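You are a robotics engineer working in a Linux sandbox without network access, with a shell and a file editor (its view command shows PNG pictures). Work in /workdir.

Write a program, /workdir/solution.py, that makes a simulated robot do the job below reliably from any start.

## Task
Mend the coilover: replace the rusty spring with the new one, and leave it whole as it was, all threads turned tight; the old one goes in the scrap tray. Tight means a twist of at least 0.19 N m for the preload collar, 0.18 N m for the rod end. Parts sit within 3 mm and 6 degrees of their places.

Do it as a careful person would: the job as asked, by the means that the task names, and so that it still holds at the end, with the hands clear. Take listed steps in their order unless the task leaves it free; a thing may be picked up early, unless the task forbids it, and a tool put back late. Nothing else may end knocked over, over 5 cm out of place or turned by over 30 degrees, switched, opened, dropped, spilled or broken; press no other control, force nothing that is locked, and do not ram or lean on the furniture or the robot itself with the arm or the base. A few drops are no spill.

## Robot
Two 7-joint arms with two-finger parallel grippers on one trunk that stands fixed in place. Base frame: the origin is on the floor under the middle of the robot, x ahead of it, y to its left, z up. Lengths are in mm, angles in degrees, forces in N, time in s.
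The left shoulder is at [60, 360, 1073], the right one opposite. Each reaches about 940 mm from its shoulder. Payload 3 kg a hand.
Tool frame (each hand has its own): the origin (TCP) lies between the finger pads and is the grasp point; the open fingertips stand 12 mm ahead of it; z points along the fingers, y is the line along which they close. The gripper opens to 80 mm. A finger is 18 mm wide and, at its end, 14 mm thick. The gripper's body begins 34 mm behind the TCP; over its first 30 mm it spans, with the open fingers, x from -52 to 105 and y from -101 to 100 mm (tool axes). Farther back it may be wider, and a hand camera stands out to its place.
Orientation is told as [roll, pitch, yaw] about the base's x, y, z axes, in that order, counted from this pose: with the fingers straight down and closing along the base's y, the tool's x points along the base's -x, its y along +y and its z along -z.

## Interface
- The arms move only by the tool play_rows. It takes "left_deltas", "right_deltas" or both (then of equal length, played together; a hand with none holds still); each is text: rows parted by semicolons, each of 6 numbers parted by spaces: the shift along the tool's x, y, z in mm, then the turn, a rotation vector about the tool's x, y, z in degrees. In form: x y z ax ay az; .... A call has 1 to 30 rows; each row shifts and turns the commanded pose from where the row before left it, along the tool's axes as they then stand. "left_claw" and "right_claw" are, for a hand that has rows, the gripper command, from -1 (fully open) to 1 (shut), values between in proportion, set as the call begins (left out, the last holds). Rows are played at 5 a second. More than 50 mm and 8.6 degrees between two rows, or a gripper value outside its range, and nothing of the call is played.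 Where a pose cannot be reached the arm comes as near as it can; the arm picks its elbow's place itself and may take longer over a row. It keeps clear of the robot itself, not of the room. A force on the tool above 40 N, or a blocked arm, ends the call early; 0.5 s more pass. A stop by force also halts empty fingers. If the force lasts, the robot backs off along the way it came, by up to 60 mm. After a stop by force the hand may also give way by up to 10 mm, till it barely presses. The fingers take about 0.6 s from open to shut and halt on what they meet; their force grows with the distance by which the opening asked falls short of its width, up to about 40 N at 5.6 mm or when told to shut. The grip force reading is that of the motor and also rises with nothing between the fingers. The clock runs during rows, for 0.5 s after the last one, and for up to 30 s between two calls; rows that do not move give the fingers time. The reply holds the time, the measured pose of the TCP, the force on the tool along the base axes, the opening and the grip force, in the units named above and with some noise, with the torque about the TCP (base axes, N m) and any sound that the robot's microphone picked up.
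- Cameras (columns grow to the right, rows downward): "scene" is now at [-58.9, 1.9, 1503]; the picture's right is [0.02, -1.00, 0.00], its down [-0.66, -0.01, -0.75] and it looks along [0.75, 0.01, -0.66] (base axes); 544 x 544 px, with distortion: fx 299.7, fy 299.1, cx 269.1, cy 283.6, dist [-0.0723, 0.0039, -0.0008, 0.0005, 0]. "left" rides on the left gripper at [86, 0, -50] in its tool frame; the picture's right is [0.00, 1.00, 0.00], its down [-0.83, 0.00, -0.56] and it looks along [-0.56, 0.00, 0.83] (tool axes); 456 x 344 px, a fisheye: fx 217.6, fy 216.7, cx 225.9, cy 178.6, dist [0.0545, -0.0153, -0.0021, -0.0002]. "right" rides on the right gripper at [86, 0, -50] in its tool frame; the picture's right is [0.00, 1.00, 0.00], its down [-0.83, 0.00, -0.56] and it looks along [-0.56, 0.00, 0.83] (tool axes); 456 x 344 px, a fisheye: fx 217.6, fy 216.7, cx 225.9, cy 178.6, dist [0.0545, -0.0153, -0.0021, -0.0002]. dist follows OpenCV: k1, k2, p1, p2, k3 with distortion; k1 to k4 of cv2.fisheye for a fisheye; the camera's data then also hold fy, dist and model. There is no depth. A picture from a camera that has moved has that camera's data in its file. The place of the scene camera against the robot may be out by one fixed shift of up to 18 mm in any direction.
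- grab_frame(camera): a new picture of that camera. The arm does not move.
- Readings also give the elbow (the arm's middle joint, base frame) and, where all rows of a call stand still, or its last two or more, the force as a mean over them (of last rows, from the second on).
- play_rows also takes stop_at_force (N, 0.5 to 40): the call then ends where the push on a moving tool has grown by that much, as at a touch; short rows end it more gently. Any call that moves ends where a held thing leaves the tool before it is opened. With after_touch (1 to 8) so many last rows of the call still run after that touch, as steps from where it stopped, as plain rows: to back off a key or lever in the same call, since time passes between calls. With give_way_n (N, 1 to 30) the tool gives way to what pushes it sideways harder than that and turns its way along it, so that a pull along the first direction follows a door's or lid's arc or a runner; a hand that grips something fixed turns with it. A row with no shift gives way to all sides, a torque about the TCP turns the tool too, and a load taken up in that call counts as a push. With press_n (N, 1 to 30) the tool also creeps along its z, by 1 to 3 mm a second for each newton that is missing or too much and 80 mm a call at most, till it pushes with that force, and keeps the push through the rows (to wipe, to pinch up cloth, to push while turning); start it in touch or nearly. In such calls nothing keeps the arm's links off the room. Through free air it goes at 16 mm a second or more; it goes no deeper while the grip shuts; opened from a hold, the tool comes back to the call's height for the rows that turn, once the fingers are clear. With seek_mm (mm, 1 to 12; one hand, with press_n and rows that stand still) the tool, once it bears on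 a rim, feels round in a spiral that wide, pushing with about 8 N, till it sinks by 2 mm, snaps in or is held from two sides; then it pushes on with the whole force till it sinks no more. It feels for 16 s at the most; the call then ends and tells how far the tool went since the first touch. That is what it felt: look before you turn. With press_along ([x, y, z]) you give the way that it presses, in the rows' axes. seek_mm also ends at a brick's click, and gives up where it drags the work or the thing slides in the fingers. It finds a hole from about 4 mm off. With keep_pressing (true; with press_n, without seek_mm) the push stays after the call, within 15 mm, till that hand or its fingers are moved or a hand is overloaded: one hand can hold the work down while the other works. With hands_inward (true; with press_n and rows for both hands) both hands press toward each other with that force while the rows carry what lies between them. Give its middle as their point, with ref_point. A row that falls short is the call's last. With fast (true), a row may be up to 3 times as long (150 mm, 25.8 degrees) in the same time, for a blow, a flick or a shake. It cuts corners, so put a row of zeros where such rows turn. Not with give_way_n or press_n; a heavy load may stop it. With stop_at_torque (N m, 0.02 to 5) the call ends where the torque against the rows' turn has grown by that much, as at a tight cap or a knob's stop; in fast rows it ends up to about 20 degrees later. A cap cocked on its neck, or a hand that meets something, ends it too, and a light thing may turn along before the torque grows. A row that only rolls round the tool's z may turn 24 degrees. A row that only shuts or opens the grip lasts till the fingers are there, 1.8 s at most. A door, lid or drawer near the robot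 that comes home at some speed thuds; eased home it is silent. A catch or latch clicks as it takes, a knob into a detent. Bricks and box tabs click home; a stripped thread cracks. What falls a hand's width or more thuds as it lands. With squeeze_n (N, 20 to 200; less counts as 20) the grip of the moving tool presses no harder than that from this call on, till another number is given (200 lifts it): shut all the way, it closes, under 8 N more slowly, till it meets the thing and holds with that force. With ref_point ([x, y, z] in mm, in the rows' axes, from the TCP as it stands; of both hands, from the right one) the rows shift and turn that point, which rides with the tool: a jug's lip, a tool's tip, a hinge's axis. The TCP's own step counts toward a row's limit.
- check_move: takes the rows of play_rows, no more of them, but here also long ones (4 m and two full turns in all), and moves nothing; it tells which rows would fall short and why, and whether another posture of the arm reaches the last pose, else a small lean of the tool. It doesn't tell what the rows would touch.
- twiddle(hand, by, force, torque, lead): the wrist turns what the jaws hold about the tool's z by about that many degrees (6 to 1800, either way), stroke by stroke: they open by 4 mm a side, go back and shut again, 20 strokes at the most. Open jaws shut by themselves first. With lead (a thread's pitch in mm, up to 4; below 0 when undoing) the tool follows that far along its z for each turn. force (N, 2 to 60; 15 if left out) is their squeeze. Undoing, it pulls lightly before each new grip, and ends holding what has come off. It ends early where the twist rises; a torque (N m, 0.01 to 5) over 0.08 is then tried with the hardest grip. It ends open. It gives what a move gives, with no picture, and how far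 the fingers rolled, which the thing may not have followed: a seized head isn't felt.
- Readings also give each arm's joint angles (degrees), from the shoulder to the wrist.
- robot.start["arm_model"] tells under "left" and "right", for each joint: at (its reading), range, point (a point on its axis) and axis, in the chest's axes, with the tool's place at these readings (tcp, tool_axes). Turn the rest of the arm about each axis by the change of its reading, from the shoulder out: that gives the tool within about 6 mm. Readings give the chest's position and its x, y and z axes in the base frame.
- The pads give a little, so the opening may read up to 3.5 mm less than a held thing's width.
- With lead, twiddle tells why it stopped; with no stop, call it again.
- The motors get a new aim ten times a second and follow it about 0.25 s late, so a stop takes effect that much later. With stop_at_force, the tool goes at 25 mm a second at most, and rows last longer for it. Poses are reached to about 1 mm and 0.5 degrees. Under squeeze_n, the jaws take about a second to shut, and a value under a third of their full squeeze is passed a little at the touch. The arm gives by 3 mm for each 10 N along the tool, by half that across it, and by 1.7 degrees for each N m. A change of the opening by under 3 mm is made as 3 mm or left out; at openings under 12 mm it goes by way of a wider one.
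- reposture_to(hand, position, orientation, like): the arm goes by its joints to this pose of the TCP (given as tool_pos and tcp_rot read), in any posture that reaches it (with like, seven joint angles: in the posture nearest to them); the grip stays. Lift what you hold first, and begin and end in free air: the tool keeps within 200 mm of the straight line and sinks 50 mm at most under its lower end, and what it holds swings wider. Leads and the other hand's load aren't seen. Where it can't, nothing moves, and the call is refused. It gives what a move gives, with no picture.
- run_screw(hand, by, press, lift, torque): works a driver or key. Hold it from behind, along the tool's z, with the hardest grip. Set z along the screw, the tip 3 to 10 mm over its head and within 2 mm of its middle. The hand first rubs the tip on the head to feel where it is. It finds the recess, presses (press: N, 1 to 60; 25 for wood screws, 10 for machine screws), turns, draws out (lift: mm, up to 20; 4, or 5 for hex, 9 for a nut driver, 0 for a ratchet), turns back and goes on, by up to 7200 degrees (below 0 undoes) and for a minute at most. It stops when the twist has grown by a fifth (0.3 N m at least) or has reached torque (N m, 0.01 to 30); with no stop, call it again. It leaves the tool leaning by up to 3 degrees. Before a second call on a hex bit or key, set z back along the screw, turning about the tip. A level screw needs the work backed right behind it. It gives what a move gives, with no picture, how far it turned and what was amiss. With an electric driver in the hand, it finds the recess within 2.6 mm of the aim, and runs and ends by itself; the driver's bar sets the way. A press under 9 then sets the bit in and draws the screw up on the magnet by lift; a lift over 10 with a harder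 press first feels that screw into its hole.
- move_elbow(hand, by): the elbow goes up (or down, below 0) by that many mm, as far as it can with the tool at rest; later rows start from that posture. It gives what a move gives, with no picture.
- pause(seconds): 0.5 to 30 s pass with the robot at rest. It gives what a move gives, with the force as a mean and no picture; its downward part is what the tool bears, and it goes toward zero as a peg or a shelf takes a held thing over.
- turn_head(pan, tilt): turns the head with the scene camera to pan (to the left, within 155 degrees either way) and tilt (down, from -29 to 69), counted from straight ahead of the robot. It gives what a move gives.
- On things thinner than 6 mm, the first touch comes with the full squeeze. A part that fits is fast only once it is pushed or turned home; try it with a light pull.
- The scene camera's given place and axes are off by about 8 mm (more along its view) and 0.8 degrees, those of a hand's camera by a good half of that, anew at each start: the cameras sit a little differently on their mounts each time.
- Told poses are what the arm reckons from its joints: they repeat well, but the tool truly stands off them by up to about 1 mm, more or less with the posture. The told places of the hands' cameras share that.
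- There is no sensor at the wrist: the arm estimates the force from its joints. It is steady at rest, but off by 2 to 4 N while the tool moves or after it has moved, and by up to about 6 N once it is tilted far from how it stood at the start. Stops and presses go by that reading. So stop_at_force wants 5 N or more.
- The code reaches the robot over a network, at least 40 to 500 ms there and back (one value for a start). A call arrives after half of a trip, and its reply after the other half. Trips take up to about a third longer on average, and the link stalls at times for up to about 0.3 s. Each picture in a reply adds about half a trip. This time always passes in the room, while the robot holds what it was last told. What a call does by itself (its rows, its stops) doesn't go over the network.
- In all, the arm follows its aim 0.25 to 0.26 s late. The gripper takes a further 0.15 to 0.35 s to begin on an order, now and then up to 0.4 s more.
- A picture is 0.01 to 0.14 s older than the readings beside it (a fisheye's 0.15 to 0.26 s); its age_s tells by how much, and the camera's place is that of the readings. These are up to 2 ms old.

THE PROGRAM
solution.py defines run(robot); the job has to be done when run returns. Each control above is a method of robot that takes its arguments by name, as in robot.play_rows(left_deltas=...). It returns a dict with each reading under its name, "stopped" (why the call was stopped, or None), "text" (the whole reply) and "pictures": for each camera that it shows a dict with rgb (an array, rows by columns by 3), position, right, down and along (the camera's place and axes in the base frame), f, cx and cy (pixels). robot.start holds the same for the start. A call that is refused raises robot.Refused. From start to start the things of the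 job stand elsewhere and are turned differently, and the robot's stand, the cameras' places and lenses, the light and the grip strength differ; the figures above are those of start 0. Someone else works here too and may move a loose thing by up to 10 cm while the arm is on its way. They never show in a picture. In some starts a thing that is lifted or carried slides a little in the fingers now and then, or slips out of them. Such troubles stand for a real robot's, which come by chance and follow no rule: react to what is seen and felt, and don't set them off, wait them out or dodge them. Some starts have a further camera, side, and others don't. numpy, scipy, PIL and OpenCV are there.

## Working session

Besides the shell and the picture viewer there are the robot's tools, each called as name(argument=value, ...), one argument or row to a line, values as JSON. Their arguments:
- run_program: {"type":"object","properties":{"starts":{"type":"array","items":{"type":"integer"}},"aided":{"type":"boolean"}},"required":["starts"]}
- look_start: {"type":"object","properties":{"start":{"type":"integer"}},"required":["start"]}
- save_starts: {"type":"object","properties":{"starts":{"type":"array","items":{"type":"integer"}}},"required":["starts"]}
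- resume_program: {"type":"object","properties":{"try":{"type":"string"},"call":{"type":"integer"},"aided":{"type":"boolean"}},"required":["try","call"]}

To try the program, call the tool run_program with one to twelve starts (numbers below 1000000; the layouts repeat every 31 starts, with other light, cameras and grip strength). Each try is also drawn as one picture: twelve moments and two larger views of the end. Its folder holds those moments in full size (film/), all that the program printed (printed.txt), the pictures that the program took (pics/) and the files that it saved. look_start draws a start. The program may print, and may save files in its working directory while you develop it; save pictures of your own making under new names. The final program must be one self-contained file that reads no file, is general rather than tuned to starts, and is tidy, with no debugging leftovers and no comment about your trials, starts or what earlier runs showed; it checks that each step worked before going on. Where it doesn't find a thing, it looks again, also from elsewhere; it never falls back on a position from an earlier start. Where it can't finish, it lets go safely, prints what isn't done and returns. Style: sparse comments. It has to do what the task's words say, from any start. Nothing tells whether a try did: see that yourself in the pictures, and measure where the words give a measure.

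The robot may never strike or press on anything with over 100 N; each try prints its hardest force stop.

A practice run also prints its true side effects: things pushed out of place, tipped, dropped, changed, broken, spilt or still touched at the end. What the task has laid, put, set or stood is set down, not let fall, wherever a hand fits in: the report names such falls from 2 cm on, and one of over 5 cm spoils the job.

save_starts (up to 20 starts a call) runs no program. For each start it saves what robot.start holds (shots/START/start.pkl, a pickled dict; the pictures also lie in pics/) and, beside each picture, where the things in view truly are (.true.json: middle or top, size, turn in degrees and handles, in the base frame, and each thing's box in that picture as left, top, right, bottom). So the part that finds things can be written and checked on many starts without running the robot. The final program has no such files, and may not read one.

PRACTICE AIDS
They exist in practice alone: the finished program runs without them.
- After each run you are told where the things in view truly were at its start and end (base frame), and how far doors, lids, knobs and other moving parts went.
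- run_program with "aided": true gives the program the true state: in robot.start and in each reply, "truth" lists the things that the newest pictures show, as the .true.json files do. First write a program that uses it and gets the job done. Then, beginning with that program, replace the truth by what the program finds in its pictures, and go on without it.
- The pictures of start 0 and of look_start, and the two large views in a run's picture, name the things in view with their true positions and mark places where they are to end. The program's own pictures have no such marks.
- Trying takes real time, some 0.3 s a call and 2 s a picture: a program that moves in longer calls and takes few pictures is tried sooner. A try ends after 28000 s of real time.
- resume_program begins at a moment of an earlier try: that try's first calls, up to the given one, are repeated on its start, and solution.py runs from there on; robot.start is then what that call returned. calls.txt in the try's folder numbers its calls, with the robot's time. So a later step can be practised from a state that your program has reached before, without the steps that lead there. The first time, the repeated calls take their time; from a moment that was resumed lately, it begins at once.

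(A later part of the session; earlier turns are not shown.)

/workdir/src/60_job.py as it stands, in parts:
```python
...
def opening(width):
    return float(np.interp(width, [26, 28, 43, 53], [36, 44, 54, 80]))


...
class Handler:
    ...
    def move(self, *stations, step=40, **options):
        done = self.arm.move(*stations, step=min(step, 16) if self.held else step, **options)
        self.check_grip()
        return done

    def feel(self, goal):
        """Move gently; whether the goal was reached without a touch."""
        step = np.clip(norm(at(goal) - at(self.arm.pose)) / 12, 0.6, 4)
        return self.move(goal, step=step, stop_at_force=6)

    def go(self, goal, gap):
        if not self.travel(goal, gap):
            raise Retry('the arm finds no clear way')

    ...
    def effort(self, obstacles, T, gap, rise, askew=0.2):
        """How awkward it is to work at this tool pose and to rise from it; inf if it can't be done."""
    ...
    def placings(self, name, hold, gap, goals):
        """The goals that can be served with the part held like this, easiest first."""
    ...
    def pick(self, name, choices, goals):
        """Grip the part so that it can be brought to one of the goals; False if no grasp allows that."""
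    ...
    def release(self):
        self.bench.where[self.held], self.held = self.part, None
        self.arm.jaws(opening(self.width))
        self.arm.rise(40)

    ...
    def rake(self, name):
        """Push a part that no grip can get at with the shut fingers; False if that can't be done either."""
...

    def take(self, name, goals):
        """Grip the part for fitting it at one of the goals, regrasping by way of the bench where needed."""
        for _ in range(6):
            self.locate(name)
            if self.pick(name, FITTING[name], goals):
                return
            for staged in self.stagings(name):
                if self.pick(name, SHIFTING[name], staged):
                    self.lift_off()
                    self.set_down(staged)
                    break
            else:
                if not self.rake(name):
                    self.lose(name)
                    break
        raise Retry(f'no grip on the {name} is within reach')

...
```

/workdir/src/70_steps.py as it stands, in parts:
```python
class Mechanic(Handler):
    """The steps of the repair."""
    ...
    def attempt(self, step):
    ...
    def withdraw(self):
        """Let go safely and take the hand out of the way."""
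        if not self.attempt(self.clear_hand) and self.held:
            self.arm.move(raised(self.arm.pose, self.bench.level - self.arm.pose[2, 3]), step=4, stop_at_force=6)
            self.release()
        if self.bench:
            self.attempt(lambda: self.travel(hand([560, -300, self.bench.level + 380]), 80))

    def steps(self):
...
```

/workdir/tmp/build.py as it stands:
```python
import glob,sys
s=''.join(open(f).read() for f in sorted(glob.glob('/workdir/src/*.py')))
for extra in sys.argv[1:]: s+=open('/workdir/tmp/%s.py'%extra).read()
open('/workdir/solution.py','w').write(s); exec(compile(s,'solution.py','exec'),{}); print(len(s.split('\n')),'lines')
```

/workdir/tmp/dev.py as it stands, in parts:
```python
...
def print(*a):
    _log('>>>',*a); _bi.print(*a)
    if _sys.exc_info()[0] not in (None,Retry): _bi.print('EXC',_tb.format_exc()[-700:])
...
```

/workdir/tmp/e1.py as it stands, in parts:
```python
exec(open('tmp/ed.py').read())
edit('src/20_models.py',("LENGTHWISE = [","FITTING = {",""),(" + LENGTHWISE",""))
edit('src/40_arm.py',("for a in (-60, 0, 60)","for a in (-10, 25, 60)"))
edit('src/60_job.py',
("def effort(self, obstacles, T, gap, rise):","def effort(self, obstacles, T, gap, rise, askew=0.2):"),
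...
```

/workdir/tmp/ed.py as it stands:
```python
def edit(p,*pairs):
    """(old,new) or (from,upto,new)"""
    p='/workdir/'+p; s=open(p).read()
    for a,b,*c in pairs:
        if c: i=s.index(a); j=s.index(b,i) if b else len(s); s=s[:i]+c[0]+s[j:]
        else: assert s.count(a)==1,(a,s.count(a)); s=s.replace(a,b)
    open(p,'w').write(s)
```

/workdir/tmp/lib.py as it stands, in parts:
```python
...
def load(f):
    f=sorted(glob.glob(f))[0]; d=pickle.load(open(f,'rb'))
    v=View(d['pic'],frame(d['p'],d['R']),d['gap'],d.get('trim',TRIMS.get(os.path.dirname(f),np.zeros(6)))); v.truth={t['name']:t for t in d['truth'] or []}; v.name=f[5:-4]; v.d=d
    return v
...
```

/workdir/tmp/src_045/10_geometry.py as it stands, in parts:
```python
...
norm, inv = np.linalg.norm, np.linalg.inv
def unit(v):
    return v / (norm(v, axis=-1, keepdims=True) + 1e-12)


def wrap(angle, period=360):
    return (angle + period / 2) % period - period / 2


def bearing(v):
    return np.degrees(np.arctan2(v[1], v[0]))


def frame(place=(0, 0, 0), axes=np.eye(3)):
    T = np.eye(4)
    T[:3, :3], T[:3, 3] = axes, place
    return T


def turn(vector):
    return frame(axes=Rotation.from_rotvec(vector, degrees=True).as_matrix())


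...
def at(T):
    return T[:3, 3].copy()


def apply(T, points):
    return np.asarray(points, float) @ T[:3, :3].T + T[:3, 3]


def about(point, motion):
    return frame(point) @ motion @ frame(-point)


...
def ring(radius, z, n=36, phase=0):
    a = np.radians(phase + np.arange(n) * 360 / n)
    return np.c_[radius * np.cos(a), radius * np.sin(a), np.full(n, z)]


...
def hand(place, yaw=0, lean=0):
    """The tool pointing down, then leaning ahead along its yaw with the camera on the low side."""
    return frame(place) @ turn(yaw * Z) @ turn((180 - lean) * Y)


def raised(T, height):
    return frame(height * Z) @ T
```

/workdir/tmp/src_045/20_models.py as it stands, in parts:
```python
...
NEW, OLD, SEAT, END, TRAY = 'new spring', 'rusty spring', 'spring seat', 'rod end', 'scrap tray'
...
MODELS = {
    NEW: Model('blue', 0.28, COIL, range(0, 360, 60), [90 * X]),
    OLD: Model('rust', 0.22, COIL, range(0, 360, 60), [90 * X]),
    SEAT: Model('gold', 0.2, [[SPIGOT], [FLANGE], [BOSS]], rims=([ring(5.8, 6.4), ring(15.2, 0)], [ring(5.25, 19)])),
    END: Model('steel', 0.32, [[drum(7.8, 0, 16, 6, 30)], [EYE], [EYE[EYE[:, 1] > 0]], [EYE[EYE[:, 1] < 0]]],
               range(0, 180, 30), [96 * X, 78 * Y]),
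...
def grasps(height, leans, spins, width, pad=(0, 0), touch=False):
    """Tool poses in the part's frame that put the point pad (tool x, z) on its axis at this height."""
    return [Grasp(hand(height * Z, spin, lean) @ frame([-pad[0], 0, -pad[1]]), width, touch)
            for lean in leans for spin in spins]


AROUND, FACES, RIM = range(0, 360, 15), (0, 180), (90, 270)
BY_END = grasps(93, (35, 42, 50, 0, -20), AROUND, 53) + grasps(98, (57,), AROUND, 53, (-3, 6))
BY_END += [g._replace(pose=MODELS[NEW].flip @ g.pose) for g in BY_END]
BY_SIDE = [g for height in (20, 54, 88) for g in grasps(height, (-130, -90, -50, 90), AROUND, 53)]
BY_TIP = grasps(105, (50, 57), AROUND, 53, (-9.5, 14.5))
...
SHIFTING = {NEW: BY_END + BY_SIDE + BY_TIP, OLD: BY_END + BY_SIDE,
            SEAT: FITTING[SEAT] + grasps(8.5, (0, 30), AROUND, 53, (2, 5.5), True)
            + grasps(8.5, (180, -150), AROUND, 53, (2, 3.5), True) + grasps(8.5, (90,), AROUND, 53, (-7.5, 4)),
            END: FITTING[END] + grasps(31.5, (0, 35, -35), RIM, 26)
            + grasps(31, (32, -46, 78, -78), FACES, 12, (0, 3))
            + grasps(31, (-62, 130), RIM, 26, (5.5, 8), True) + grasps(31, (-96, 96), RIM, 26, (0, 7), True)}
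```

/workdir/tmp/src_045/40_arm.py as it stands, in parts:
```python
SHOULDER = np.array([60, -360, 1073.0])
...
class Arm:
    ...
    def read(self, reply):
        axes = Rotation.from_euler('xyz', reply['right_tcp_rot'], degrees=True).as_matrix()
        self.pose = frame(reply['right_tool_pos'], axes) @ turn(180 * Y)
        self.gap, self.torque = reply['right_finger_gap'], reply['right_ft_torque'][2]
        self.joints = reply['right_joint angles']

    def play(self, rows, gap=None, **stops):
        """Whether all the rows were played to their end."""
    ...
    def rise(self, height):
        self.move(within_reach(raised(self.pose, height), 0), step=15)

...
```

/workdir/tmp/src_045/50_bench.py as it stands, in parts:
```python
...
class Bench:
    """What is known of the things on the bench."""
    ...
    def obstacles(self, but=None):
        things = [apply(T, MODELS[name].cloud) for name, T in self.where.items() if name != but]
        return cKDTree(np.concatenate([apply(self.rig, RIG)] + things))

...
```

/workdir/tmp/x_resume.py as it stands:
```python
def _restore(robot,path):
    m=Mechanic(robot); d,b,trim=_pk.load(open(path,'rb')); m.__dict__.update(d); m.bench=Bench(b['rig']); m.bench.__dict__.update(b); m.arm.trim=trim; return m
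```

run_program(
  starts=[125,126,128,129,131,132],
)

```text
start 125: the program ran to its end; ended at 484 s after 305 calls; force stops 0; side effects: none; picture: runs/053_start125/film.png
truly, at the start (base frame, mm): damper middle [808.0, -130.0, 850.0], turned -90.0 degrees; spring guide middle [808.0, -130.0, 822.0], turned -89.0 degrees; bump stop middle [808.0, -130.0, 893.0], turned -90.0 degrees; spring middle [676.0, -203.0, 793.0], turned -172.0 degrees; top spring seat middle [808.0, -130.0, 929.0], turned -90.0 degrees; preload collar middle [808.0, -130.0, 810.0], turned -90.0 degrees; rod end middle [808.0, -130.0, 960.0], turned -90.0 degrees; rusty spring middle [808.0, -130.0, 872.0], turned -90.0 degrees; scrap top [822.0, 85.0, 744.0], turned -90.0 degrees
truly, at the end (base frame, mm): damper middle [808.0, -130.0, 850.0], turned -93.0 degrees; spring guide middle [808.0, -130.0, 822.0], turned -93.0 degrees; bump stop middle [808.0, -130.0, 894.0], turned -92.0 degrees; spring middle [808.0, -131.0, 872.0], turned -170.0 degrees; top spring seat middle [808.0, -130.0, 929.0], turned -97.0 degrees; preload collar middle [808.0, -130.0, 810.0], turned -93.0 degrees; rod end middle [808.0, -130.0, 960.0], turned -92.0 degrees; rusty spring middle [813.0, 64.0, 797.0], turned -75.0 degrees; scrap top [822.0, 85.0, 744.0], turned -90.0 degrees
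The coilover is mended.

start 126: the program ran to its end; ended at 616 s after 355 calls; force stops 0; side effects: none; picture: runs/053_start126/film.png
truly, at the start (base frame, mm): damper middle [808.0, -130.0, 850.0], turned -90.0 degrees; spring guide middle [808.0, -130.0, 822.0], turned -89.0 degrees; bump stop middle [808.0, -130.0, 893.0], turned -90.0 degrees; spring middle [652.0, -166.0, 793.0], turned -59.0 degrees; top spring seat middle [808.0, -130.0, 929.0], turned -90.0 degrees; preload collar middle [808.0, -130.0, 810.0], turned -90.0 degrees; rod end middle [808.0, -130.0, 960.0], turned -90.0 degrees; rusty spring middle [808.0, -130.0, 872.0], turned -90.0 degrees; scrap top [822.0, 85.0, 744.0], turned -90.0 degrees
truly, at the end (base frame, mm): damper middle [808.0, -130.0, 850.0], turned -93.0 degrees; spring guide middle [808.0, -129.0, 822.0], turned -93.0 degrees; bump stop middle [808.0, -130.0, 894.0], turned -89.0 degrees; spring middle [809.0, -130.0, 872.0], turned -61.0 degrees; top spring seat middle [808.0, -129.0, 929.0], turned -78.0 degrees; preload collar middle [808.0, -130.0, 810.0], turned -93.0 degrees; rod end middle [808.0, -130.0, 960.0], turned 88.0 degrees; rusty spring middle [814.0, 64.0, 797.0], turned -72.0 degrees; scrap top [822.0, 85.0, 744.0], turned -90.0 degrees
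Held up: the rod end slipped out of the fingers.
Held up: the rod end slipped out of the fingers.
The coilover is mended.

start 128: the program ran to its end; ended at 493 s after 324 calls; force stops 0; side effects: none; picture: runs/053_start128/film.png
truly, at the start (base frame, mm): damper middle [808.0, -130.0, 850.0], turned -90.0 degrees; spring guide middle [808.0, -130.0, 822.0], turned -89.0 degrees; bump stop middle [808.0, -130.0, 893.0], turned -90.0 degrees; spring middle [703.0, -33.0, 793.0], turned -5.0 degrees; top spring seat middle [808.0, -130.0, 929.0], turned -90.0 degrees; preload collar middle [808.0, -130.0, 810.0], turned -90.0 degrees; rod end middle [808.0, -130.0, 960.0], turned -90.0 degrees; rusty spring middle [808.0, -130.0, 872.0], turned -90.0 degrees; scrap top [822.0, 85.0, 744.0], turned -90.0 degrees
truly, at the end (base frame, mm): damper middle [808.0, -130.0, 850.0], turned -93.0 degrees; spring guide middle [808.0, -130.0, 822.0], turned -90.0 degrees; bump stop middle [808.0, -130.0, 894.0], turned -88.0 degrees; spring middle [808.0, -130.0, 872.0], turned -22.0 degrees; top spring seat middle [808.0, -130.0, 929.0], turned -86.0 degrees; preload collar middle [808.0, -130.0, 810.0], turned -93.0 degrees; rod end middle [808.0, -130.0, 960.0], turned 90.0 degrees; rusty spring middle [807.0, 73.0, 797.0], turned -79.0 degrees; scrap top [822.0, 85.0, 744.0], turned -90.0 degrees
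The coilover is mended.

start 129: the program ran to its end; ended at 493 s after 316 calls; force stops 1, the hardest at 40 N; side effects: none; picture: runs/053_start129/film.png
truly, at the start (base frame, mm): damper middle [808.0, -130.0, 850.0], turned -90.0 degrees; spring guide middle [808.0, -130.0, 822.0], turned -89.0 degrees; bump stop middle [808.0, -130.0, 893.0], turned -90.0 degrees; spring middle [688.0, -59.0, 793.0], turned -58.0 degrees; top spring seat middle [808.0, -130.0, 929.0], turned -90.0 degrees; preload collar middle [808.0, -130.0, 810.0], turned -90.0 degrees; rod end middle [808.0, -130.0, 960.0], turned -90.0 degrees; rusty spring middle [808.0, -130.0, 872.0], turned -90.0 degrees; scrap top [822.0, 85.0, 744.0], turned -90.0 degrees
truly, at the end (base frame, mm): damper middle [808.0, -130.0, 850.0], turned -93.0 degrees; spring guide middle [808.0, -130.0, 822.0], turned -93.0 degrees; bump stop middle [808.0, -130.0, 894.0], turned -95.0 degrees; spring middle [808.0, -130.0, 872.0], turned -58.0 degrees; top spring seat middle [808.0, -130.0, 929.0], turned -61.0 degrees; preload collar middle [808.0, -130.0, 810.0], turned -93.0 degrees; rod end middle [808.0, -130.0, 960.0], turned -92.0 degrees; rusty spring middle [811.0, 69.0, 797.0], turned -161.0 degrees; scrap top [822.0, 85.0, 744.0], turned -90.0 degrees
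The coilover is mended.

start 131: the program ran to its end; ended at 556 s after 317 calls; force stops 0; side effects: none; picture: runs/053_start131/film.png
truly, at the start (base frame, mm): damper middle [808.0, -230.0, 850.0], turned -90.0 degrees; spring guide middle [808.0, -230.0, 822.0], turned -89.0 degrees; bump stop middle [808.0, -230.0, 893.0], turned -90.0 degrees; spring middle [916.0, -349.0, 793.0], turned 55.0 degrees; top spring seat middle [808.0, -230.0, 929.0], turned -90.0 degrees; preload collar middle [808.0, -230.0, 810.0], turned -90.0 degrees; rod end middle [808.0, -230.0, 960.0], turned -90.0 degrees; rusty spring middle [808.0, -230.0, 872.0], turned -90.0 degrees; scrap top [822.0, -15.0, 744.0], turned -90.0 degrees
truly, at the end (base frame, mm): damper middle [808.0, -230.0, 850.0], turned -93.0 degrees; bump stop middle [808.0, -230.0, 894.0], turned -92.0 degrees; spring middle [808.0, -230.0, 872.0], turned 56.0 degrees; top spring seat middle [808.0, -230.0, 929.0], turned -94.0 degrees; preload collar middle [808.0, -230.0, 810.0], turned -93.0 degrees; rod end middle [808.0, -230.0, 960.0], turned -92.0 degrees; rusty spring middle [810.0, -27.0, 797.0], turned -80.0 degrees; scrap top [822.0, -15.0, 744.0], turned -90.0 degrees
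Held up: the rusty spring is not where it was.
The coilover is mended.

start 132: the program ran to its end; ended at 572 s after 309 calls; force stops 0; side effects: none; picture: runs/053_start132/film.png
truly, at the start (base frame, mm): damper middle [808.0, -180.0, 850.0], turned -90.0 degrees; spring guide middle [808.0, -180.0, 822.0], turned -89.0 degrees; bump stop middle [808.0, -180.0, 893.0], turned -90.0 degrees; spring middle [766.0, -353.0, 793.0], turned -48.0 degrees; top spring seat middle [808.0, -180.0, 929.0], turned -90.0 degrees; preload collar middle [808.0, -180.0, 810.0], turned -90.0 degrees; rod end middle [808.0, -180.0, 960.0], turned -90.0 degrees; rusty spring middle [808.0, -180.0, 872.0], turned -90.0 degrees; scrap top [822.0, 35.0, 744.0], turned -90.0 degrees
truly, at the end (base frame, mm): damper middle [808.0, -180.0, 850.0], turned -93.0 degrees; spring guide middle [808.0, -180.0, 822.0], turned -93.0 degrees; bump stop middle [808.0, -180.0, 894.0], turned -94.0 degrees; spring middle [808.0, -180.0, 872.0], turned -40.0 degrees; top spring seat middle [808.0, -180.0, 929.0], turned -68.0 degrees; preload collar middle [808.0, -180.0, 810.0], turned -93.0 degrees; rod end middle [808.0, -180.0, 960.0], turned -92.0 degrees; rusty spring middle [811.0, 14.0, 797.0], turned -165.0 degrees; scrap top [822.0, 35.0, 744.0], turned -90.0 degrees
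The coilover is mended.
```

run_program(
  starts=[16,17,18,19,20],
)

```text
start 16: the program ran to its end; ended at 610 s after 344 calls; force stops 0; side effects: none; picture: runs/054_start16/film.png
truly, at the start (base frame, mm): damper middle [808.0, -230.0, 850.0], turned -90.0 degrees; bump stop middle [808.0, -230.0, 893.0], turned -90.0 degrees; spring middle [926.0, -304.0, 793.0], turned 63.0 degrees; top spring seat middle [808.0, -230.0, 929.0], turned -90.0 degrees; preload collar middle [808.0, -230.0, 810.0], turned -90.0 degrees; rod end middle [808.0, -230.0, 960.0], turned -90.0 degrees; rusty spring middle [808.0, -230.0, 872.0], turned -90.0 degrees; scrap top [822.0, -15.0, 744.0], turned -90.0 degrees
truly, at the end (base frame, mm): damper middle [808.0, -230.0, 850.0], turned -93.0 degrees; bump stop middle [808.0, -230.0, 893.0], turned -93.0 degrees; spring middle [807.0, -230.0, 872.0], turned 86.0 degrees; top spring seat middle [808.0, -230.0, 929.0], turned -91.0 degrees; preload collar middle [808.0, -230.0, 810.0], turned -93.0 degrees; rod end middle [808.0, -230.0, 960.0], turned -94.0 degrees; rusty spring middle [814.0, -39.0, 797.0], turned 178.0 degrees; scrap top [822.0, -15.0, 744.0], turned -90.0 degrees
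Held up: the rod end slipped out of the fingers.
Held up: the new spring is not where it was.
The coilover is mended.

start 17: the program ran to its end; ended at 694 s after 361 calls; force stops 0; side effects: none; picture: runs/054_start17/film.png
truly, at the start (base frame, mm): damper middle [808.0, -130.0, 850.0], turned -90.0 degrees; spring guide middle [808.0, -130.0, 822.0], turned -89.0 degrees; bump stop middle [808.0, -130.0, 893.0], turned -90.0 degrees; spring middle [754.0, -298.0, 793.0], turned -107.0 degrees; top spring seat middle [808.0, -130.0, 929.0], turned -90.0 degrees; preload collar middle [808.0, -130.0, 810.0], turned -90.0 degrees; rod end middle [808.0, -130.0, 960.0], turned -90.0 degrees; rusty spring middle [808.0, -130.0, 872.0], turned -90.0 degrees; scrap top [822.0, 85.0, 744.0], turned -90.0 degrees
truly, at the end (base frame, mm): damper middle [808.0, -130.0, 850.0], turned -93.0 degrees; spring guide middle [808.0, -130.0, 822.0], turned -93.0 degrees; bump stop middle [808.0, -130.0, 894.0], turned -93.0 degrees; spring middle [808.0, -130.0, 872.0], turned -114.0 degrees; top spring seat middle [808.0, -130.0, 929.0], turned -95.0 degrees; preload collar middle [808.0, -130.0, 810.0], turned -93.0 degrees; rod end middle [808.0, -130.0, 960.0], turned -92.0 degrees; rusty spring middle [810.0, 67.0, 797.0], turned 91.0 degrees; scrap top [822.0, 85.0, 744.0], turned -90.0 degrees
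Held up: the new spring has moved.
Held up: the rusty spring cannot be brought to its place as it is held.
Held up: the new spring has moved.
The coilover is mended.

start 18: the program ran to its end; ended at 546 s after 322 calls; force stops 0; side effects: none; picture: runs/054_start18/film.png
truly, at the start (base frame, mm): damper middle [808.0, -180.0, 850.0], turned -90.0 degrees; spring guide middle [808.0, -180.0, 822.0], turned -89.0 degrees; bump stop middle [808.0, -180.0, 893.0], turned -90.0 degrees; spring middle [929.0, -263.0, 793.0], turned -95.0 degrees; top spring seat middle [808.0, -180.0, 929.0], turned -90.0 degrees; preload collar middle [808.0, -180.0, 810.0], turned -90.0 degrees; rod end middle [808.0, -180.0, 960.0], turned -90.0 degrees; rusty spring middle [808.0, -180.0, 872.0], turned -90.0 degrees; scrap top [822.0, 35.0, 744.0], turned -90.0 degrees
truly, at the end (base frame, mm): damper middle [808.0, -180.0, 850.0], turned -93.0 degrees; spring guide middle [808.0, -180.0, 822.0], turned -91.0 degrees; bump stop middle [808.0, -180.0, 894.0], turned -90.0 degrees; spring middle [808.0, -180.0, 872.0], turned -81.0 degrees; top spring seat middle [808.0, -180.0, 929.0], turned -61.0 degrees; preload collar middle [808.0, -180.0, 810.0], turned -93.0 degrees; rod end middle [808.0, -180.0, 960.0], turned -92.0 degrees; rusty spring middle [809.0, 21.0, 797.0], turned -160.0 degrees; scrap top [822.0, 35.0, 744.0], turned -90.0 degrees
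Held up: the new spring is not where it was.
The coilover is mended.

start 19: the program ran to its end; ended at 539 s after 336 calls; force stops 0; side effects: none; picture: runs/054_start19/film.png
truly, at the start (base frame, mm): damper middle [808.0, -180.0, 850.0], turned -90.0 degrees; spring guide middle [808.0, -180.0, 822.0], turned -89.0 degrees; bump stop middle [808.0, -180.0, 893.0], turned -90.0 degrees; spring middle [897.0, -333.0, 793.0], turned 80.0 degrees; top spring seat middle [808.0, -180.0, 929.0], turned -90.0 degrees; preload collar middle [808.0, -180.0, 810.0], turned -90.0 degrees; rod end middle [808.0, -180.0, 960.0], turned -90.0 degrees; rusty spring middle [808.0, -180.0, 872.0], turned -90.0 degrees; scrap top [822.0, 35.0, 744.0], turned -90.0 degrees
truly, at the end (base frame, mm): damper middle [808.0, -180.0, 850.0], turned -93.0 degrees; spring guide middle [808.0, -180.0, 822.0], turned -93.0 degrees; bump stop middle [808.0, -180.0, 894.0], turned -94.0 degrees; spring middle [808.0, -180.0, 872.0], turned 76.0 degrees; top spring seat middle [808.0, -180.0, 929.0], turned -83.0 degrees; preload collar middle [808.0, -180.0, 810.0], turned -93.0 degrees; rod end middle [808.0, -180.0, 960.0], turned -93.0 degrees; rusty spring middle [812.0, 15.0, 797.0], turned -164.0 degrees; scrap top [822.0, 35.0, 744.0], turned -90.0 degrees
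Held up: the rod end slid in the fingers.
The coilover is mended.

start 20: the program ran to its end; ended at 568 s after 283 calls; force stops 0; side effects: none; picture: runs/054_start20/film.png
truly, at the start (base frame, mm): damper middle [808.0, -230.0, 850.0], turned -90.0 degrees; spring guide middle [808.0, -230.0, 822.0], turned -89.0 degrees; bump stop middle [808.0, -230.0, 893.0], turned -90.0 degrees; spring middle [922.0, -284.0, 793.0], turned -159.0 degrees; top spring seat middle [808.0, -230.0, 929.0], turned -90.0 degrees; preload collar middle [808.0, -230.0, 810.0], turned -90.0 degrees; rod end middle [808.0, -230.0, 960.0], turned -90.0 degrees; rusty spring middle [808.0, -230.0, 872.0], turned -90.0 degrees; scrap top [822.0, -15.0, 744.0], turned -90.0 degrees
truly, at the end (base frame, mm): damper middle [808.0, -230.0, 850.0], turned -88.0 degrees; spring guide middle [807.0, -229.0, 822.0], turned -86.0 degrees; bump stop middle [808.0, -230.0, 894.0], turned -88.0 degrees; spring middle [1003.0, -300.0, 767.0], turned -104.0 degrees; top spring seat middle [691.0, -611.0, 749.0], turned -106.0 degrees; preload collar middle [808.0, -230.0, 810.0], turned -88.0 degrees; rod end middle [690.0, -400.0, 761.0], turned -30.0 degrees; rusty spring middle [809.0, -17.0, 797.0], turned -166.0 degrees; scrap top [822.0, -15.0, 744.0], turned -90.0 degrees
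Held up: the new spring slipped out of the fingers.
Held up: no grip on the new spring is within reach.
Held up: no grip on the new spring is within reach.
Held up: no grip on the new spring is within reach.
Held up: no grip on the new spring is within reach.
Held up: no grip on the new spring is within reach.
Held up: no grip on the new spring is within reach.
Held up: no grip on the new spring is within reach.
Held up: no grip on the new spring is within reach.
Held up: no grip on the new spring is within reach.
Held up: no grip on the new spring is within reach.
Held up: no grip on the new spring is within reach.
Not done: fit the new spring; refit the spring seat; refit and tighten the rod end; see that the rusty spring is still in the tray.
```

```bash
cd /workdir; ls runs/054_start20/pics | tail -70 | grep png | tr '\n' ' '; python3 - <<'E'
L=[l.split() for l in open('/workdir/runs/054_start20/calls.txt')]
t=0;o=[]
for n,tt,_,k in L:
    d=float(tt)-t;t=float(tt)
    o.append({'p':'%.1f'%d,'c':'c','g':'G%s'%n}.get(k[0],k))
print(' '.join(o[125:200]))
E
```

```text
182_right.png 186_right.png 190_right.png 200_right.png 203_right.png 209_right.png 212_right.png 218_right.png 221_right.png 227_right.png 230_right.png 235_right.png 239_right.png 244_right.png 247_right.png 253_right.png 256_right.png 261_right.png 265_right.png 268_right.png 271_right.png 277_right.png 280_right.png 283_right.png 286_right.png 290_right.png 295_right.png 298_right.png 302_right.png 305_right.png 310_right.png 314_right.png 317_right.png 320_right.png 323_right.png 2.9 2.3 2.0 G129 1.9 1.6 G132 4.2 c 5.3 G136 4.1 G138 G139 c 1.8 G142 3.6 G144 1.7 2.0 G147 c 4.7 G150 1.8 3.9 G153 2.2 2.4 2.0 G157 2.2 c 1.5 1.2 1.5 1.9 c 2.1 G166 c 3.2 G169 5.6 1.8 c 3.3 G174 c 3.4 G177 5.6 1.8 c 3.3 G182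 c 3.3 G185 5.9 1.8 c 3.3 G190 c 3.4 G193 5.9 1.9 c 3.4 G198 c 3.3
```

View /workdir/runs/054_start20/film.png

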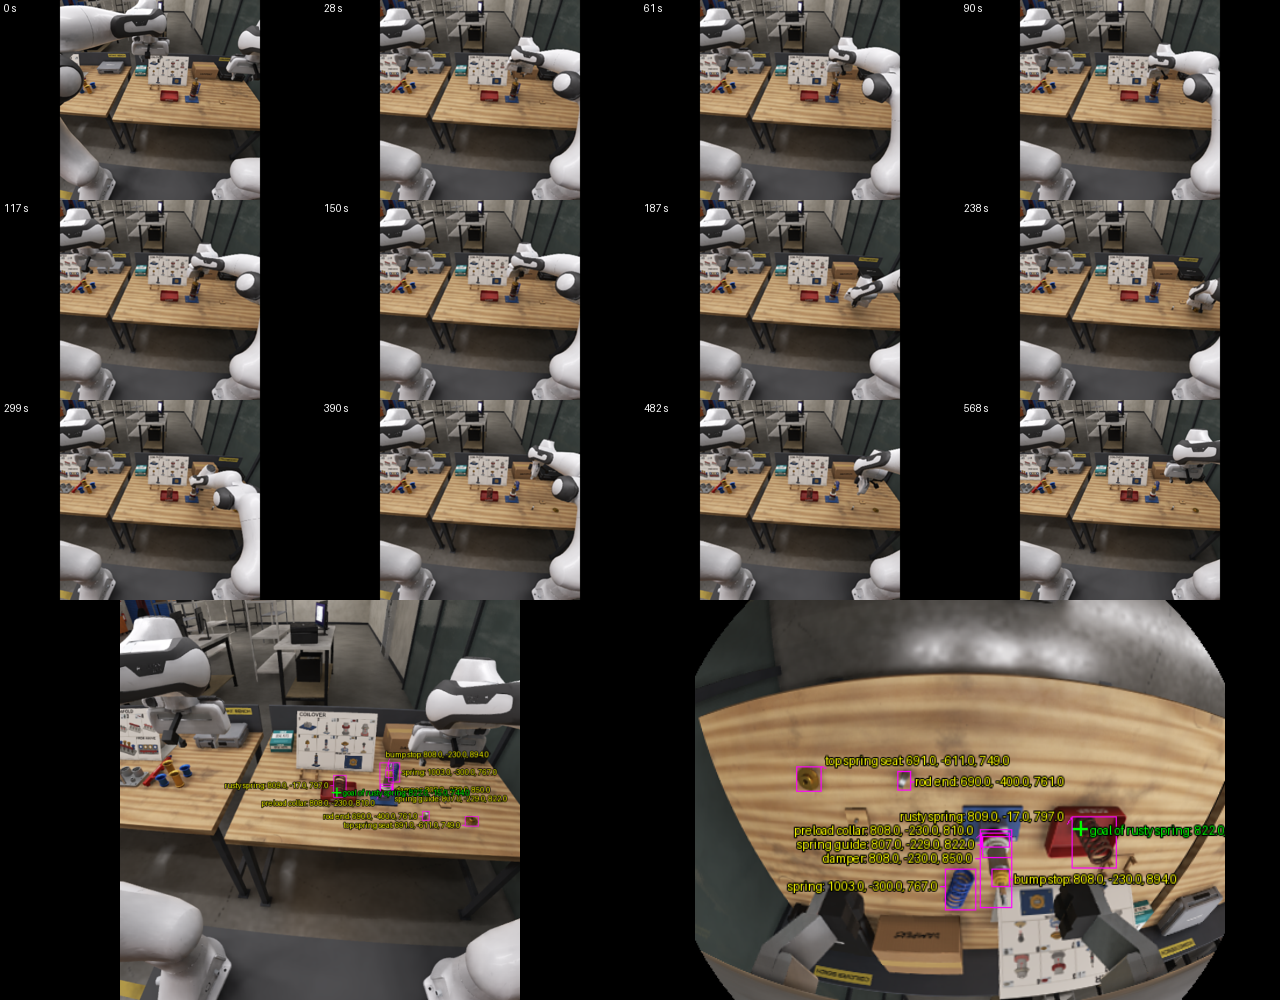

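```bash
cd /workdir && cat tmp/x_resume.py; echo ------; cat tmp/x_lab.py; echo ------; cat tmp/t3.py; ls runs/042_start77/*.pk; grep -n "slipped" -B8 -A12 runs/042_start77/log.txt | cut -c1-170 | head -40
```

```text
def _restore(robot,path):
    m=Mechanic(robot); d,b,trim=_pk.load(open(path,'rb')); m.__dict__.update(d); m.bench=Bench(b['rig']); m.bench.__dict__.update(b); m.arm.trim=trim; return m
------

def _run(robot):
    m=_restore(robot,'/workdir/runs/044_start96/state_273.pk'); m.bench.where.pop(SEAT); m.last_seen[SEAT]=raised(m.bench.home(SEAT),20)@MODELS[SEAT].flip
    m.clear_hand()
    for _,s in m.steps()[5:]: m.attempt(s)
    m.withdraw()
------
exec(open('/workdir/tmp/lib.py').read())
d,bb,trim=pickle.load(open('runs/016_start2/state_158.pk','rb')); b=Bench(bb['rig']); b.__dict__.update(bb)
m=Mechanic.__new__(Mechanic); m.__dict__.update(d); m.bench=b
for k in (SEAT,NEW,END): b.where.pop(k,None)
def outward(T): return np.degrees(np.arctan2(T[:3,2]@unit((at(T)-SHOULDER)*[1,1,0]),-T[2,2]))
def plan(name,T,choices,goals):
    obs=b.obstacles(name)
    rated=sorted([(m.effort(obs,T@g.pose,opening(g.width),40),i) for i,g in enumerate(choices)])
    for e,i in rated:
        if e==np.inf: break
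        g=choices[i]; P=m.placings(name,inv(g.pose),opening(g.width),goals)
        if P: return '%.0f/%.0f>%.0f/%.0f'%(180-tilt(T@g.pose),outward(T@g.pose),180-tilt(P[0]@g.pose),outward(P[0]@g.pose))
name={'e':END,'n':NEW}[sys.argv[1]]
st=list(m.stagings(name)); print(at(st[0][0]))
fin=[b.home(name)@turn(a*Z) for a in AROUND]
for rest in MODELS[name].rests[1:]:
  for p in ([560,-300],[680,-320],[800,-320],[900,-300]):
    p=np.array(p+[b.level]); out=[]
    for h in range(0,360,45):
        T=frame(p)@turn((h+bearing(p-SHOULDER)-bearing(rest[:,2]))*Z)@rest
        r=plan(name,T,FITTING[name],fin); r=r and 'F'+r
        r=r or plan(name,T,SHIFTING[name],st[0])
        if not r: r=plan(name,T,SHIFTING[name],st[1]); r=r and 'S'
        out.append('%d:%s'%(h,r))
    print(round(tilt(rest)),p[:2],*out)
print('staged',[(round(wrap(bearing(T[:,2])-bearing(at(T)-SHOULDER))),plan(name,T,FITTING[name],fin) or plan(name,T,SHIFTING[name],st[0])) for T in st[1][::max(1,len(st[1])//4)]])
runs/042_start77/state_000.pk
runs/042_start77/state_001.pk
runs/042_start77/state_026.pk
runs/042_start77/state_095.pk
runs/042_start77/state_120.pk
runs/042_start77/state_148.pk
runs/042_start77/state_401.pk
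runs/042_start77/state_403.pk
194-[155   240]      . [956.3, -379.7, 841.0] [-0.1, -56.9, 32.2] F [-2.0, -0.6, 0.9] Tz -0.07 gap 79.6 q [-27  89  57  47 -13  18 -60]
195-[156   242]      . [956.5, -380.2, 837.5] [-0.2, -57.6, 32.2] F [-2.4, -0.8, 1.2] Tz -0.01 gap 79.6 q [-27  90  58  46 -13  18 -62]
196-[157   243]      . [956.5, -380.3, 837.6] [0.0, -57.6, 32.1] F [-2.2, -0.9, 1.4] Tz -0.04 gap 52.7 q [-27  90  58  46 -13  18 -62]
197-[158   243]    look 035_close_on
198-[158   243]    gauge q 0.45 [79.7  0.1 58.3] turn [2.5 0.9 1.4] [ 962.1 -376.4  793.1] yaw -19 tilt 0 ERR [ 0.1  0.6 -0.9] (yaw -28 tilt 0)
199-[159   245]      . [956.8, -380.2, 862.0] [-0.1, -57.6, 32.1] F [-2.4, -0.1, -0.6] Tz -0.24 gap 52.7 q [-28  86  57  50 -13  18 -59]
200-[161   248]      . [957.5, -379.7, 1024.9] [0.0, -57.5, 31.9] F [-0.8, 2.2, 0.9] Tz -0.17 gap 6.5 q [-32  70  56  59 -14  23 -46] heard: thud stopped in row 11 (right
201-[162   249]      . [957.6, -379.8, 1025.2] [0.0, -57.5, 31.9] F [-0.7, 2.0, 1.0] Tz -0.21 gap 0.0 q [-32  69  56  58 -14  23 -46]
202:[162   249] >>> Held up: the new spring slipped out of the fingers.
203-[163   250]      . [957.6, -379.8, 1025.2] [0.0, -57.5, 31.9] F [-0.8, 2.1, 1.1] Tz -0.21 gap 36.0 q [-32  69  56  58 -14  23 -46]
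204-[164   251]      . [957.6, -379.9, 1054.7] [0.0, -57.5, 31.9] F [-1.6, 0.0, 0.7] Tz -0.15 gap 36.0 q [-32  67  56  58 -14  25 -45]
205-[166   255]      . [830.3, -374.6, 1000.2] [0.2, -7.9, -1.3] F [0.0, -0.3, 0.1] Tz 0.07 gap 79.9 q [-19  43  26  71 -20  62   9]
206-[167   255]    look 036_locate
207-[169   258]      . [837.2, -437.1, 998.9] [0.0, -7.7, 69.1] F [-1.5, -0.3, 0.3] Tz -0.09 gap 79.9 q [-27  55  39  54 -25  76 -67]
208-[170   258]    look 037_locate
209-[170   258]    on_bench new spring q 0.53 [1055.7 -376.5  765.2] yaw -82 tilt 90 ERR [ 1.7  0.5 -1.8] (yaw -82 tilt 90)
210-[170   258]    free_spot [ 660.  -550.   739.2]
211-[170   258]    free_spot [ 660.  -550.   739.2]
212-[170   258] >>> Held up: no grip on the new spring is within reach.
213-[171   264]      . [837.2, -437.1, 998.9] [0.0, -7.7, 69.1] F [-1.4, -0.3, 0.2] Tz -0.08 gap 79.9 q [-27  55  39  54 -25  76 -67]
214-[172   265]      . [837.3, -437.2, 1028.9] [0.0, -7.7, 69.1] F [-2.9, 1.2, 0.1] Tz -0.06 gap 79.9 q [-26  55  39  50 -24  81 -67]
```

```bash
cd /workdir && cat > tmp/t13.py <<'E'
exec(open('/workdir/tmp/lib.py').read())
d,bb,trim=pickle.load(open('runs/042_start77/state_148.pk','rb')); b=Bench(bb['rig']); b.__dict__.update(bb)
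m=Mechanic.__new__(Mechanic); m.__dict__.update(d); m.bench=b
class A: pose=hand([800,-300,1000])
m.arm=A
for k in (SEAT,NEW,END): b.where.pop(k,None)
obs=b.obstacles(NEW); rest=MODELS[NEW].rests[1]
def ok(T,choices): return any(m.effort(obs,T@g.pose,80,40)<np.inf for g in choices)
def both(G): return G+[g._replace(pose=MODELS[NEW].flip @ g.pose) for g in G]
sets={'now':SHIFTING[NEW],'tipflip':both(BY_TIP),'ring':both(grasps(104,(35,42),AROUND,53,(6,9.5)))}
print(at(b.rig))
for k,G in sets.items():
    out=[]
    for h in range(-90,270,15):
        for r in range(980,700,-5):
            p=np.array([60+r,-420,b.level]); T=frame(p)@turn((h+bearing(p-SHOULDER)-bearing(rest[:,2]))*Z)@rest
            if ok(T,G): break
        out.append('%d:%d'%(h,r))
    print(k,*out)
E
head -5 tmp/lib.py | cut -c1-160; python3 tmp/t13.py
```

```text
import glob,pickle,sys,os,time
for _f in sorted(glob.glob('/workdir/src/*.py')): exec(compile(open(_f).read(),_f,'exec'))
from PIL import Image,ImageDraw
np.set_printoptions(precision=2,suppress=True,linewidth=200)
NAMES={NEW:'spring',OLD:'rusty spring',SEAT:'top spring seat',END:'rod end',TRAY:'scrap tray','guide':'spring guide','damper':'damper'}
[ 808.51 -229.81  739.2 ]
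now -90:790 -75:805 -60:820 -45:880 -30:915 -15:920 0:925 15:920 30:820 45:815 60:810 75:815 90:790 105:805 120:820 135:885 150:920 165:935 180:940 195:935 210:900 225:880 240:850 255:815
tipflip -90:775 -75:730 -60:785 -45:885 -30:920 -15:935 0:940 15:935 30:705 45:705 60:705 75:815 90:775 105:730 120:785 135:885 150:920 165:935 180:940 195:935 210:705 225:705 240:705 255:815
ring -90:750 -75:705 -60:705 -45:745 -30:930 -15:945 0:945 15:945 30:705 45:705 60:705 75:810 90:750 105:705 120:705 135:745 150:930 165:945 180:945 195:945 210:705 225:705 240:705 255:810
```

```bash
cd /workdir; python3 - <<'E'
s=open('tmp/t13.py').read()
import re
s=re.sub(r"sets=\{.*\}\n","sets={'side':BY_SIDE,'side60':[g for h in (15,93) for g in grasps(h,(-120,-60),AROUND,53)],'side56':[g for h in (15,93) for g in grasps(h,(-124,-56),AROUND,53)],'ring':both(grasps(105,(40,-60),AROUND,53,(7,10.5))),'ring2':both(grasps(105,(-60,),AROUND,53,(-7,10.5)))}\n",s).replace('range(-90,270,15)','range(-90,90,15)').replace('700,-5','750,-3')
open('tmp/t13.py','w').write(s)
E
python3 tmp/t13.py
```

```text
[ 808.51 -229.81  739.2 ]
side -90:794 -75:803 -60:836 -45:860 -30:902 -15:914 0:917 15:914 30:824 45:818 60:809 75:812
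side60 -90:788 -75:803 -60:839 -45:875 -30:893 -15:905 0:911 15:905 30:752 45:752 60:752 75:812
side56 -90:785 -75:803 -60:818 -45:878 -30:899 -15:911 0:917 15:911 30:752 45:752 60:752 75:812
ring -90:776 -75:752 -60:845 -45:884 -30:932 -15:947 0:950 15:947 30:908 45:884 60:854 75:815
ring2 -90:773 -75:752 -60:782 -45:887 -30:914 -15:929 0:935 15:929 30:914 45:890 60:857 75:815
```

```bash
cd /workdir && cat > tmp/t14.py <<'E'
s=open('/workdir/tmp/t13.py').read(); exec(s[:s.index('sets=')])
RING=both(grasps(105,(40,30,50,-60),AROUND,53,(7,10.5)))
rng=np.random.default_rng(0)
for x,y,ry in ((922,-284,-230),(926,-304,-230),(929,-263,-180),(922,-318,-180),(916,-349,-230),(897,-333,-180)):
    b.rig[1,3]=ry; b.where={}; obs=b.obstacles(NEW); out=[]
    for mode in ('out','any'):
        c=np.zeros(2)
        for k in range(24):
            h=rng.normal(0,15) if mode=='out' else rng.uniform(0,360)
            p=np.array([x,y,b.level])+rng.uniform(70,95)*ring(1,0,1,h)[0]
            T=frame(p)@turn((h+180*(k%2)-bearing(rest[:,2]))*Z)@rest
            a=ok(T,SHIFTING[NEW]); c+=[a,a or ok(T,RING)]
        out.append('%s now %d ring %d'%(mode,*c))
    print(x,y,ry,*out,'of 24')
E
python3 tmp/t14.py; grep -l "new spring slipped" runs/*/printed.txt
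```

```text
922 -284 -230 out now 0 ring 0 any now 2 ring 6 of 24
926 -304 -230 out now 0 ring 1 any now 3 ring 6 of 24
929 -263 -180 out now 0 ring 2 any now 1 ring 1 of 24
922 -318 -180 out now 2 ring 19 any now 7 ring 8 of 24
916 -349 -230 out now 8 ring 21 any now 8 ring 8 of 24
897 -333 -180 out now 20 ring 23 any now 10 ring 11 of 24
runs/037_start33/printed.txt
runs/042_start77/printed.txt
runs/054_start20/printed.txt
```

```bash
cd /workdir && rm -rf tmp/src_054 && cp -r src tmp/src_054 && python3 - <<'E'
exec(open('tmp/ed.py').read())
edit('src/20_models.py',
 ("""AROUND, FACES, RIM =""","""def at_either_end(choices):
    return choices + [g._replace(pose=MODELS[NEW].flip @ g.pose) for g in choices]


AROUND, FACES, RIM ="""),
 ("""BY_END = grasps(93, (35, 42, 50, 0, -20), AROUND, 53) + grasps(98, (57,), AROUND, 53, (-3, 6))
BY_END += [g._replace(pose=MODELS[NEW].flip @ g.pose) for g in BY_END]
""","""BY_END = at_either_end(grasps(93, (35, 42, 50, 0, -20), AROUND, 53) + grasps(98, (57,), AROUND, 53, (-3, 6)))
BY_COIL = at_either_end(grasps(105, (40, -60), AROUND, 53, (7, 10.5)))
"""))
edit('src/60_job.py',
 ("""    def take(self, name, goals):""",'''    def draw_in(self, name):
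        """Pinch a spring that lies far out by its last coil and slide it nearer; False if that can't be done."""
        T = self.bench.where[name]
        tip = min(apply(T, [0 * Z, 2 * MODELS[name].middle]), key=lambda end: norm(end - SHOULDER))
        inward = unit((SHOULDER - tip) * [1, 1, 0])
        swing = wrap(bearing(inward) - bearing(T[:, 2]), 180)
        goals = [frame(shift) @ about(tip, turn((swing + a) * Z)) @ T
                 for shift in ring(50, 0, 12, bearing(inward))[[0, 1, -1]] for a in (0, 15, -15)]
        if name not in (NEW, OLD) or abs(T[2, 2]) > 0.5 or not self.pick(name, BY_COIL, goals):
            return False
        for goal in self.placings(name, self.hold, opening(self.width), goals)[:1]:
            self.feel(raised(goal, 2) @ inv(self.hold))
        self.release()
        self.last_seen[name] = self.bench.where.pop(name)
        return True

    def take(self, name, goals):'''),
 ("if not self.rake(name):","if not (self.draw_in(name) or self.rake(name)):"))
E
ls runs/047_start130/*.pk; grep -n "=====STEP" runs/047_start130/log.txt
```

```text
runs/047_start130/state_000.pk
runs/047_start130/state_001.pk
runs/047_start130/state_026.pk
runs/047_start130/state_096.pk
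runs/047_start130/state_123.pk
runs/047_start130/state_156.pk
runs/047_start130/state_178.pk
runs/047_start130/state_224.pk
runs/047_start130/state_332.pk
runs/047_start130/state_335.pk
runs/047_start130/state_337.pk
1:[  0     0] =====STEP stow_left_arm
3:[  1     3] =====STEP survey
28:[ 26    44] =====STEP remove_end
107:[ 96   168] =====STEP remove_seat
149:[123   211] =====STEP scrap_spring
198:[156   259] =====STEP <lambda>
230:[178   297] =====STEP <lambda>
286:[224   361] =====STEP refit_end
405:[332   523] =====STEP check_tray
410:[335   525] =====STEP clear_hand
413:[337   528] =====STEP <lambda>
```

```bash
cd /workdir && cat > tmp/x_lab.py <<'E'

def _run(robot):
    m=_restore(robot,'/workdir/runs/047_start130/state_156.pk')
    T=m.bench.where[NEW]; way=unit((at(T)-SHOULDER)*[1,1,0])
    P=hand(at(T)+106*Z-50*way,bearing(way)+5,50)
    m.go(P,0); m.move(frame(72*way)@P,step=12); m.arm.play(8*m.arm.REST); m.arm.rise(60)
    m.last_seen[NEW]=m.bench.where.pop(NEW)
    m.attempt(m.steps()[4][1])
    m.withdraw()
E
python3 tmp/build.py dev x_resume x_lab
```

```text
1562 lines
```

resume_program(
  try="047_start130",
  call=156,
  aided=true,
)

```text
start 130: the program ran to its end; ended at 325 s after 39 calls; force stops 0; side effects: none; picture: runs/055_start130/film.png
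truly, at the start (base frame, mm): damper middle [808.0, -180.0, 850.0], turned -90.0 degrees; spring guide middle [808.0, -180.0, 822.0], turned -89.0 degrees; bump stop middle [808.0, -180.0, 893.0], turned -90.0 degrees; spring middle [922.0, -318.0, 793.0], turned 36.0 degrees; top spring seat middle [808.0, -180.0, 929.0], turned -90.0 degrees; preload collar middle [808.0, -180.0, 810.0], turned -90.0 degrees; rod end middle [808.0, -180.0, 960.0], turned -90.0 degrees; rusty spring middle [808.0, -180.0, 872.0], turned -90.0 degrees; scrap top [822.0, 35.0, 744.0], turned -90.0 degrees
truly, at the end (base frame, mm): damper middle [808.0, -180.0, 850.0], turned -88.0 degrees; bump stop middle [808.0, -180.0, 894.0], turned -88.0 degrees; spring middle [809.0, -180.0, 872.0], turned 23.0 degrees; top spring seat middle [701.0, -560.0, 749.0], turned -104.0 degrees; preload collar middle [808.0, -180.0, 810.0], turned -88.0 degrees; rod end middle [698.0, -359.0, 761.0], turned -30.0 degrees; rusty spring middle [810.0, 15.0, 797.0], turned -163.0 degrees; scrap top [822.0, 35.0, 744.0], turned -90.0 degrees
```

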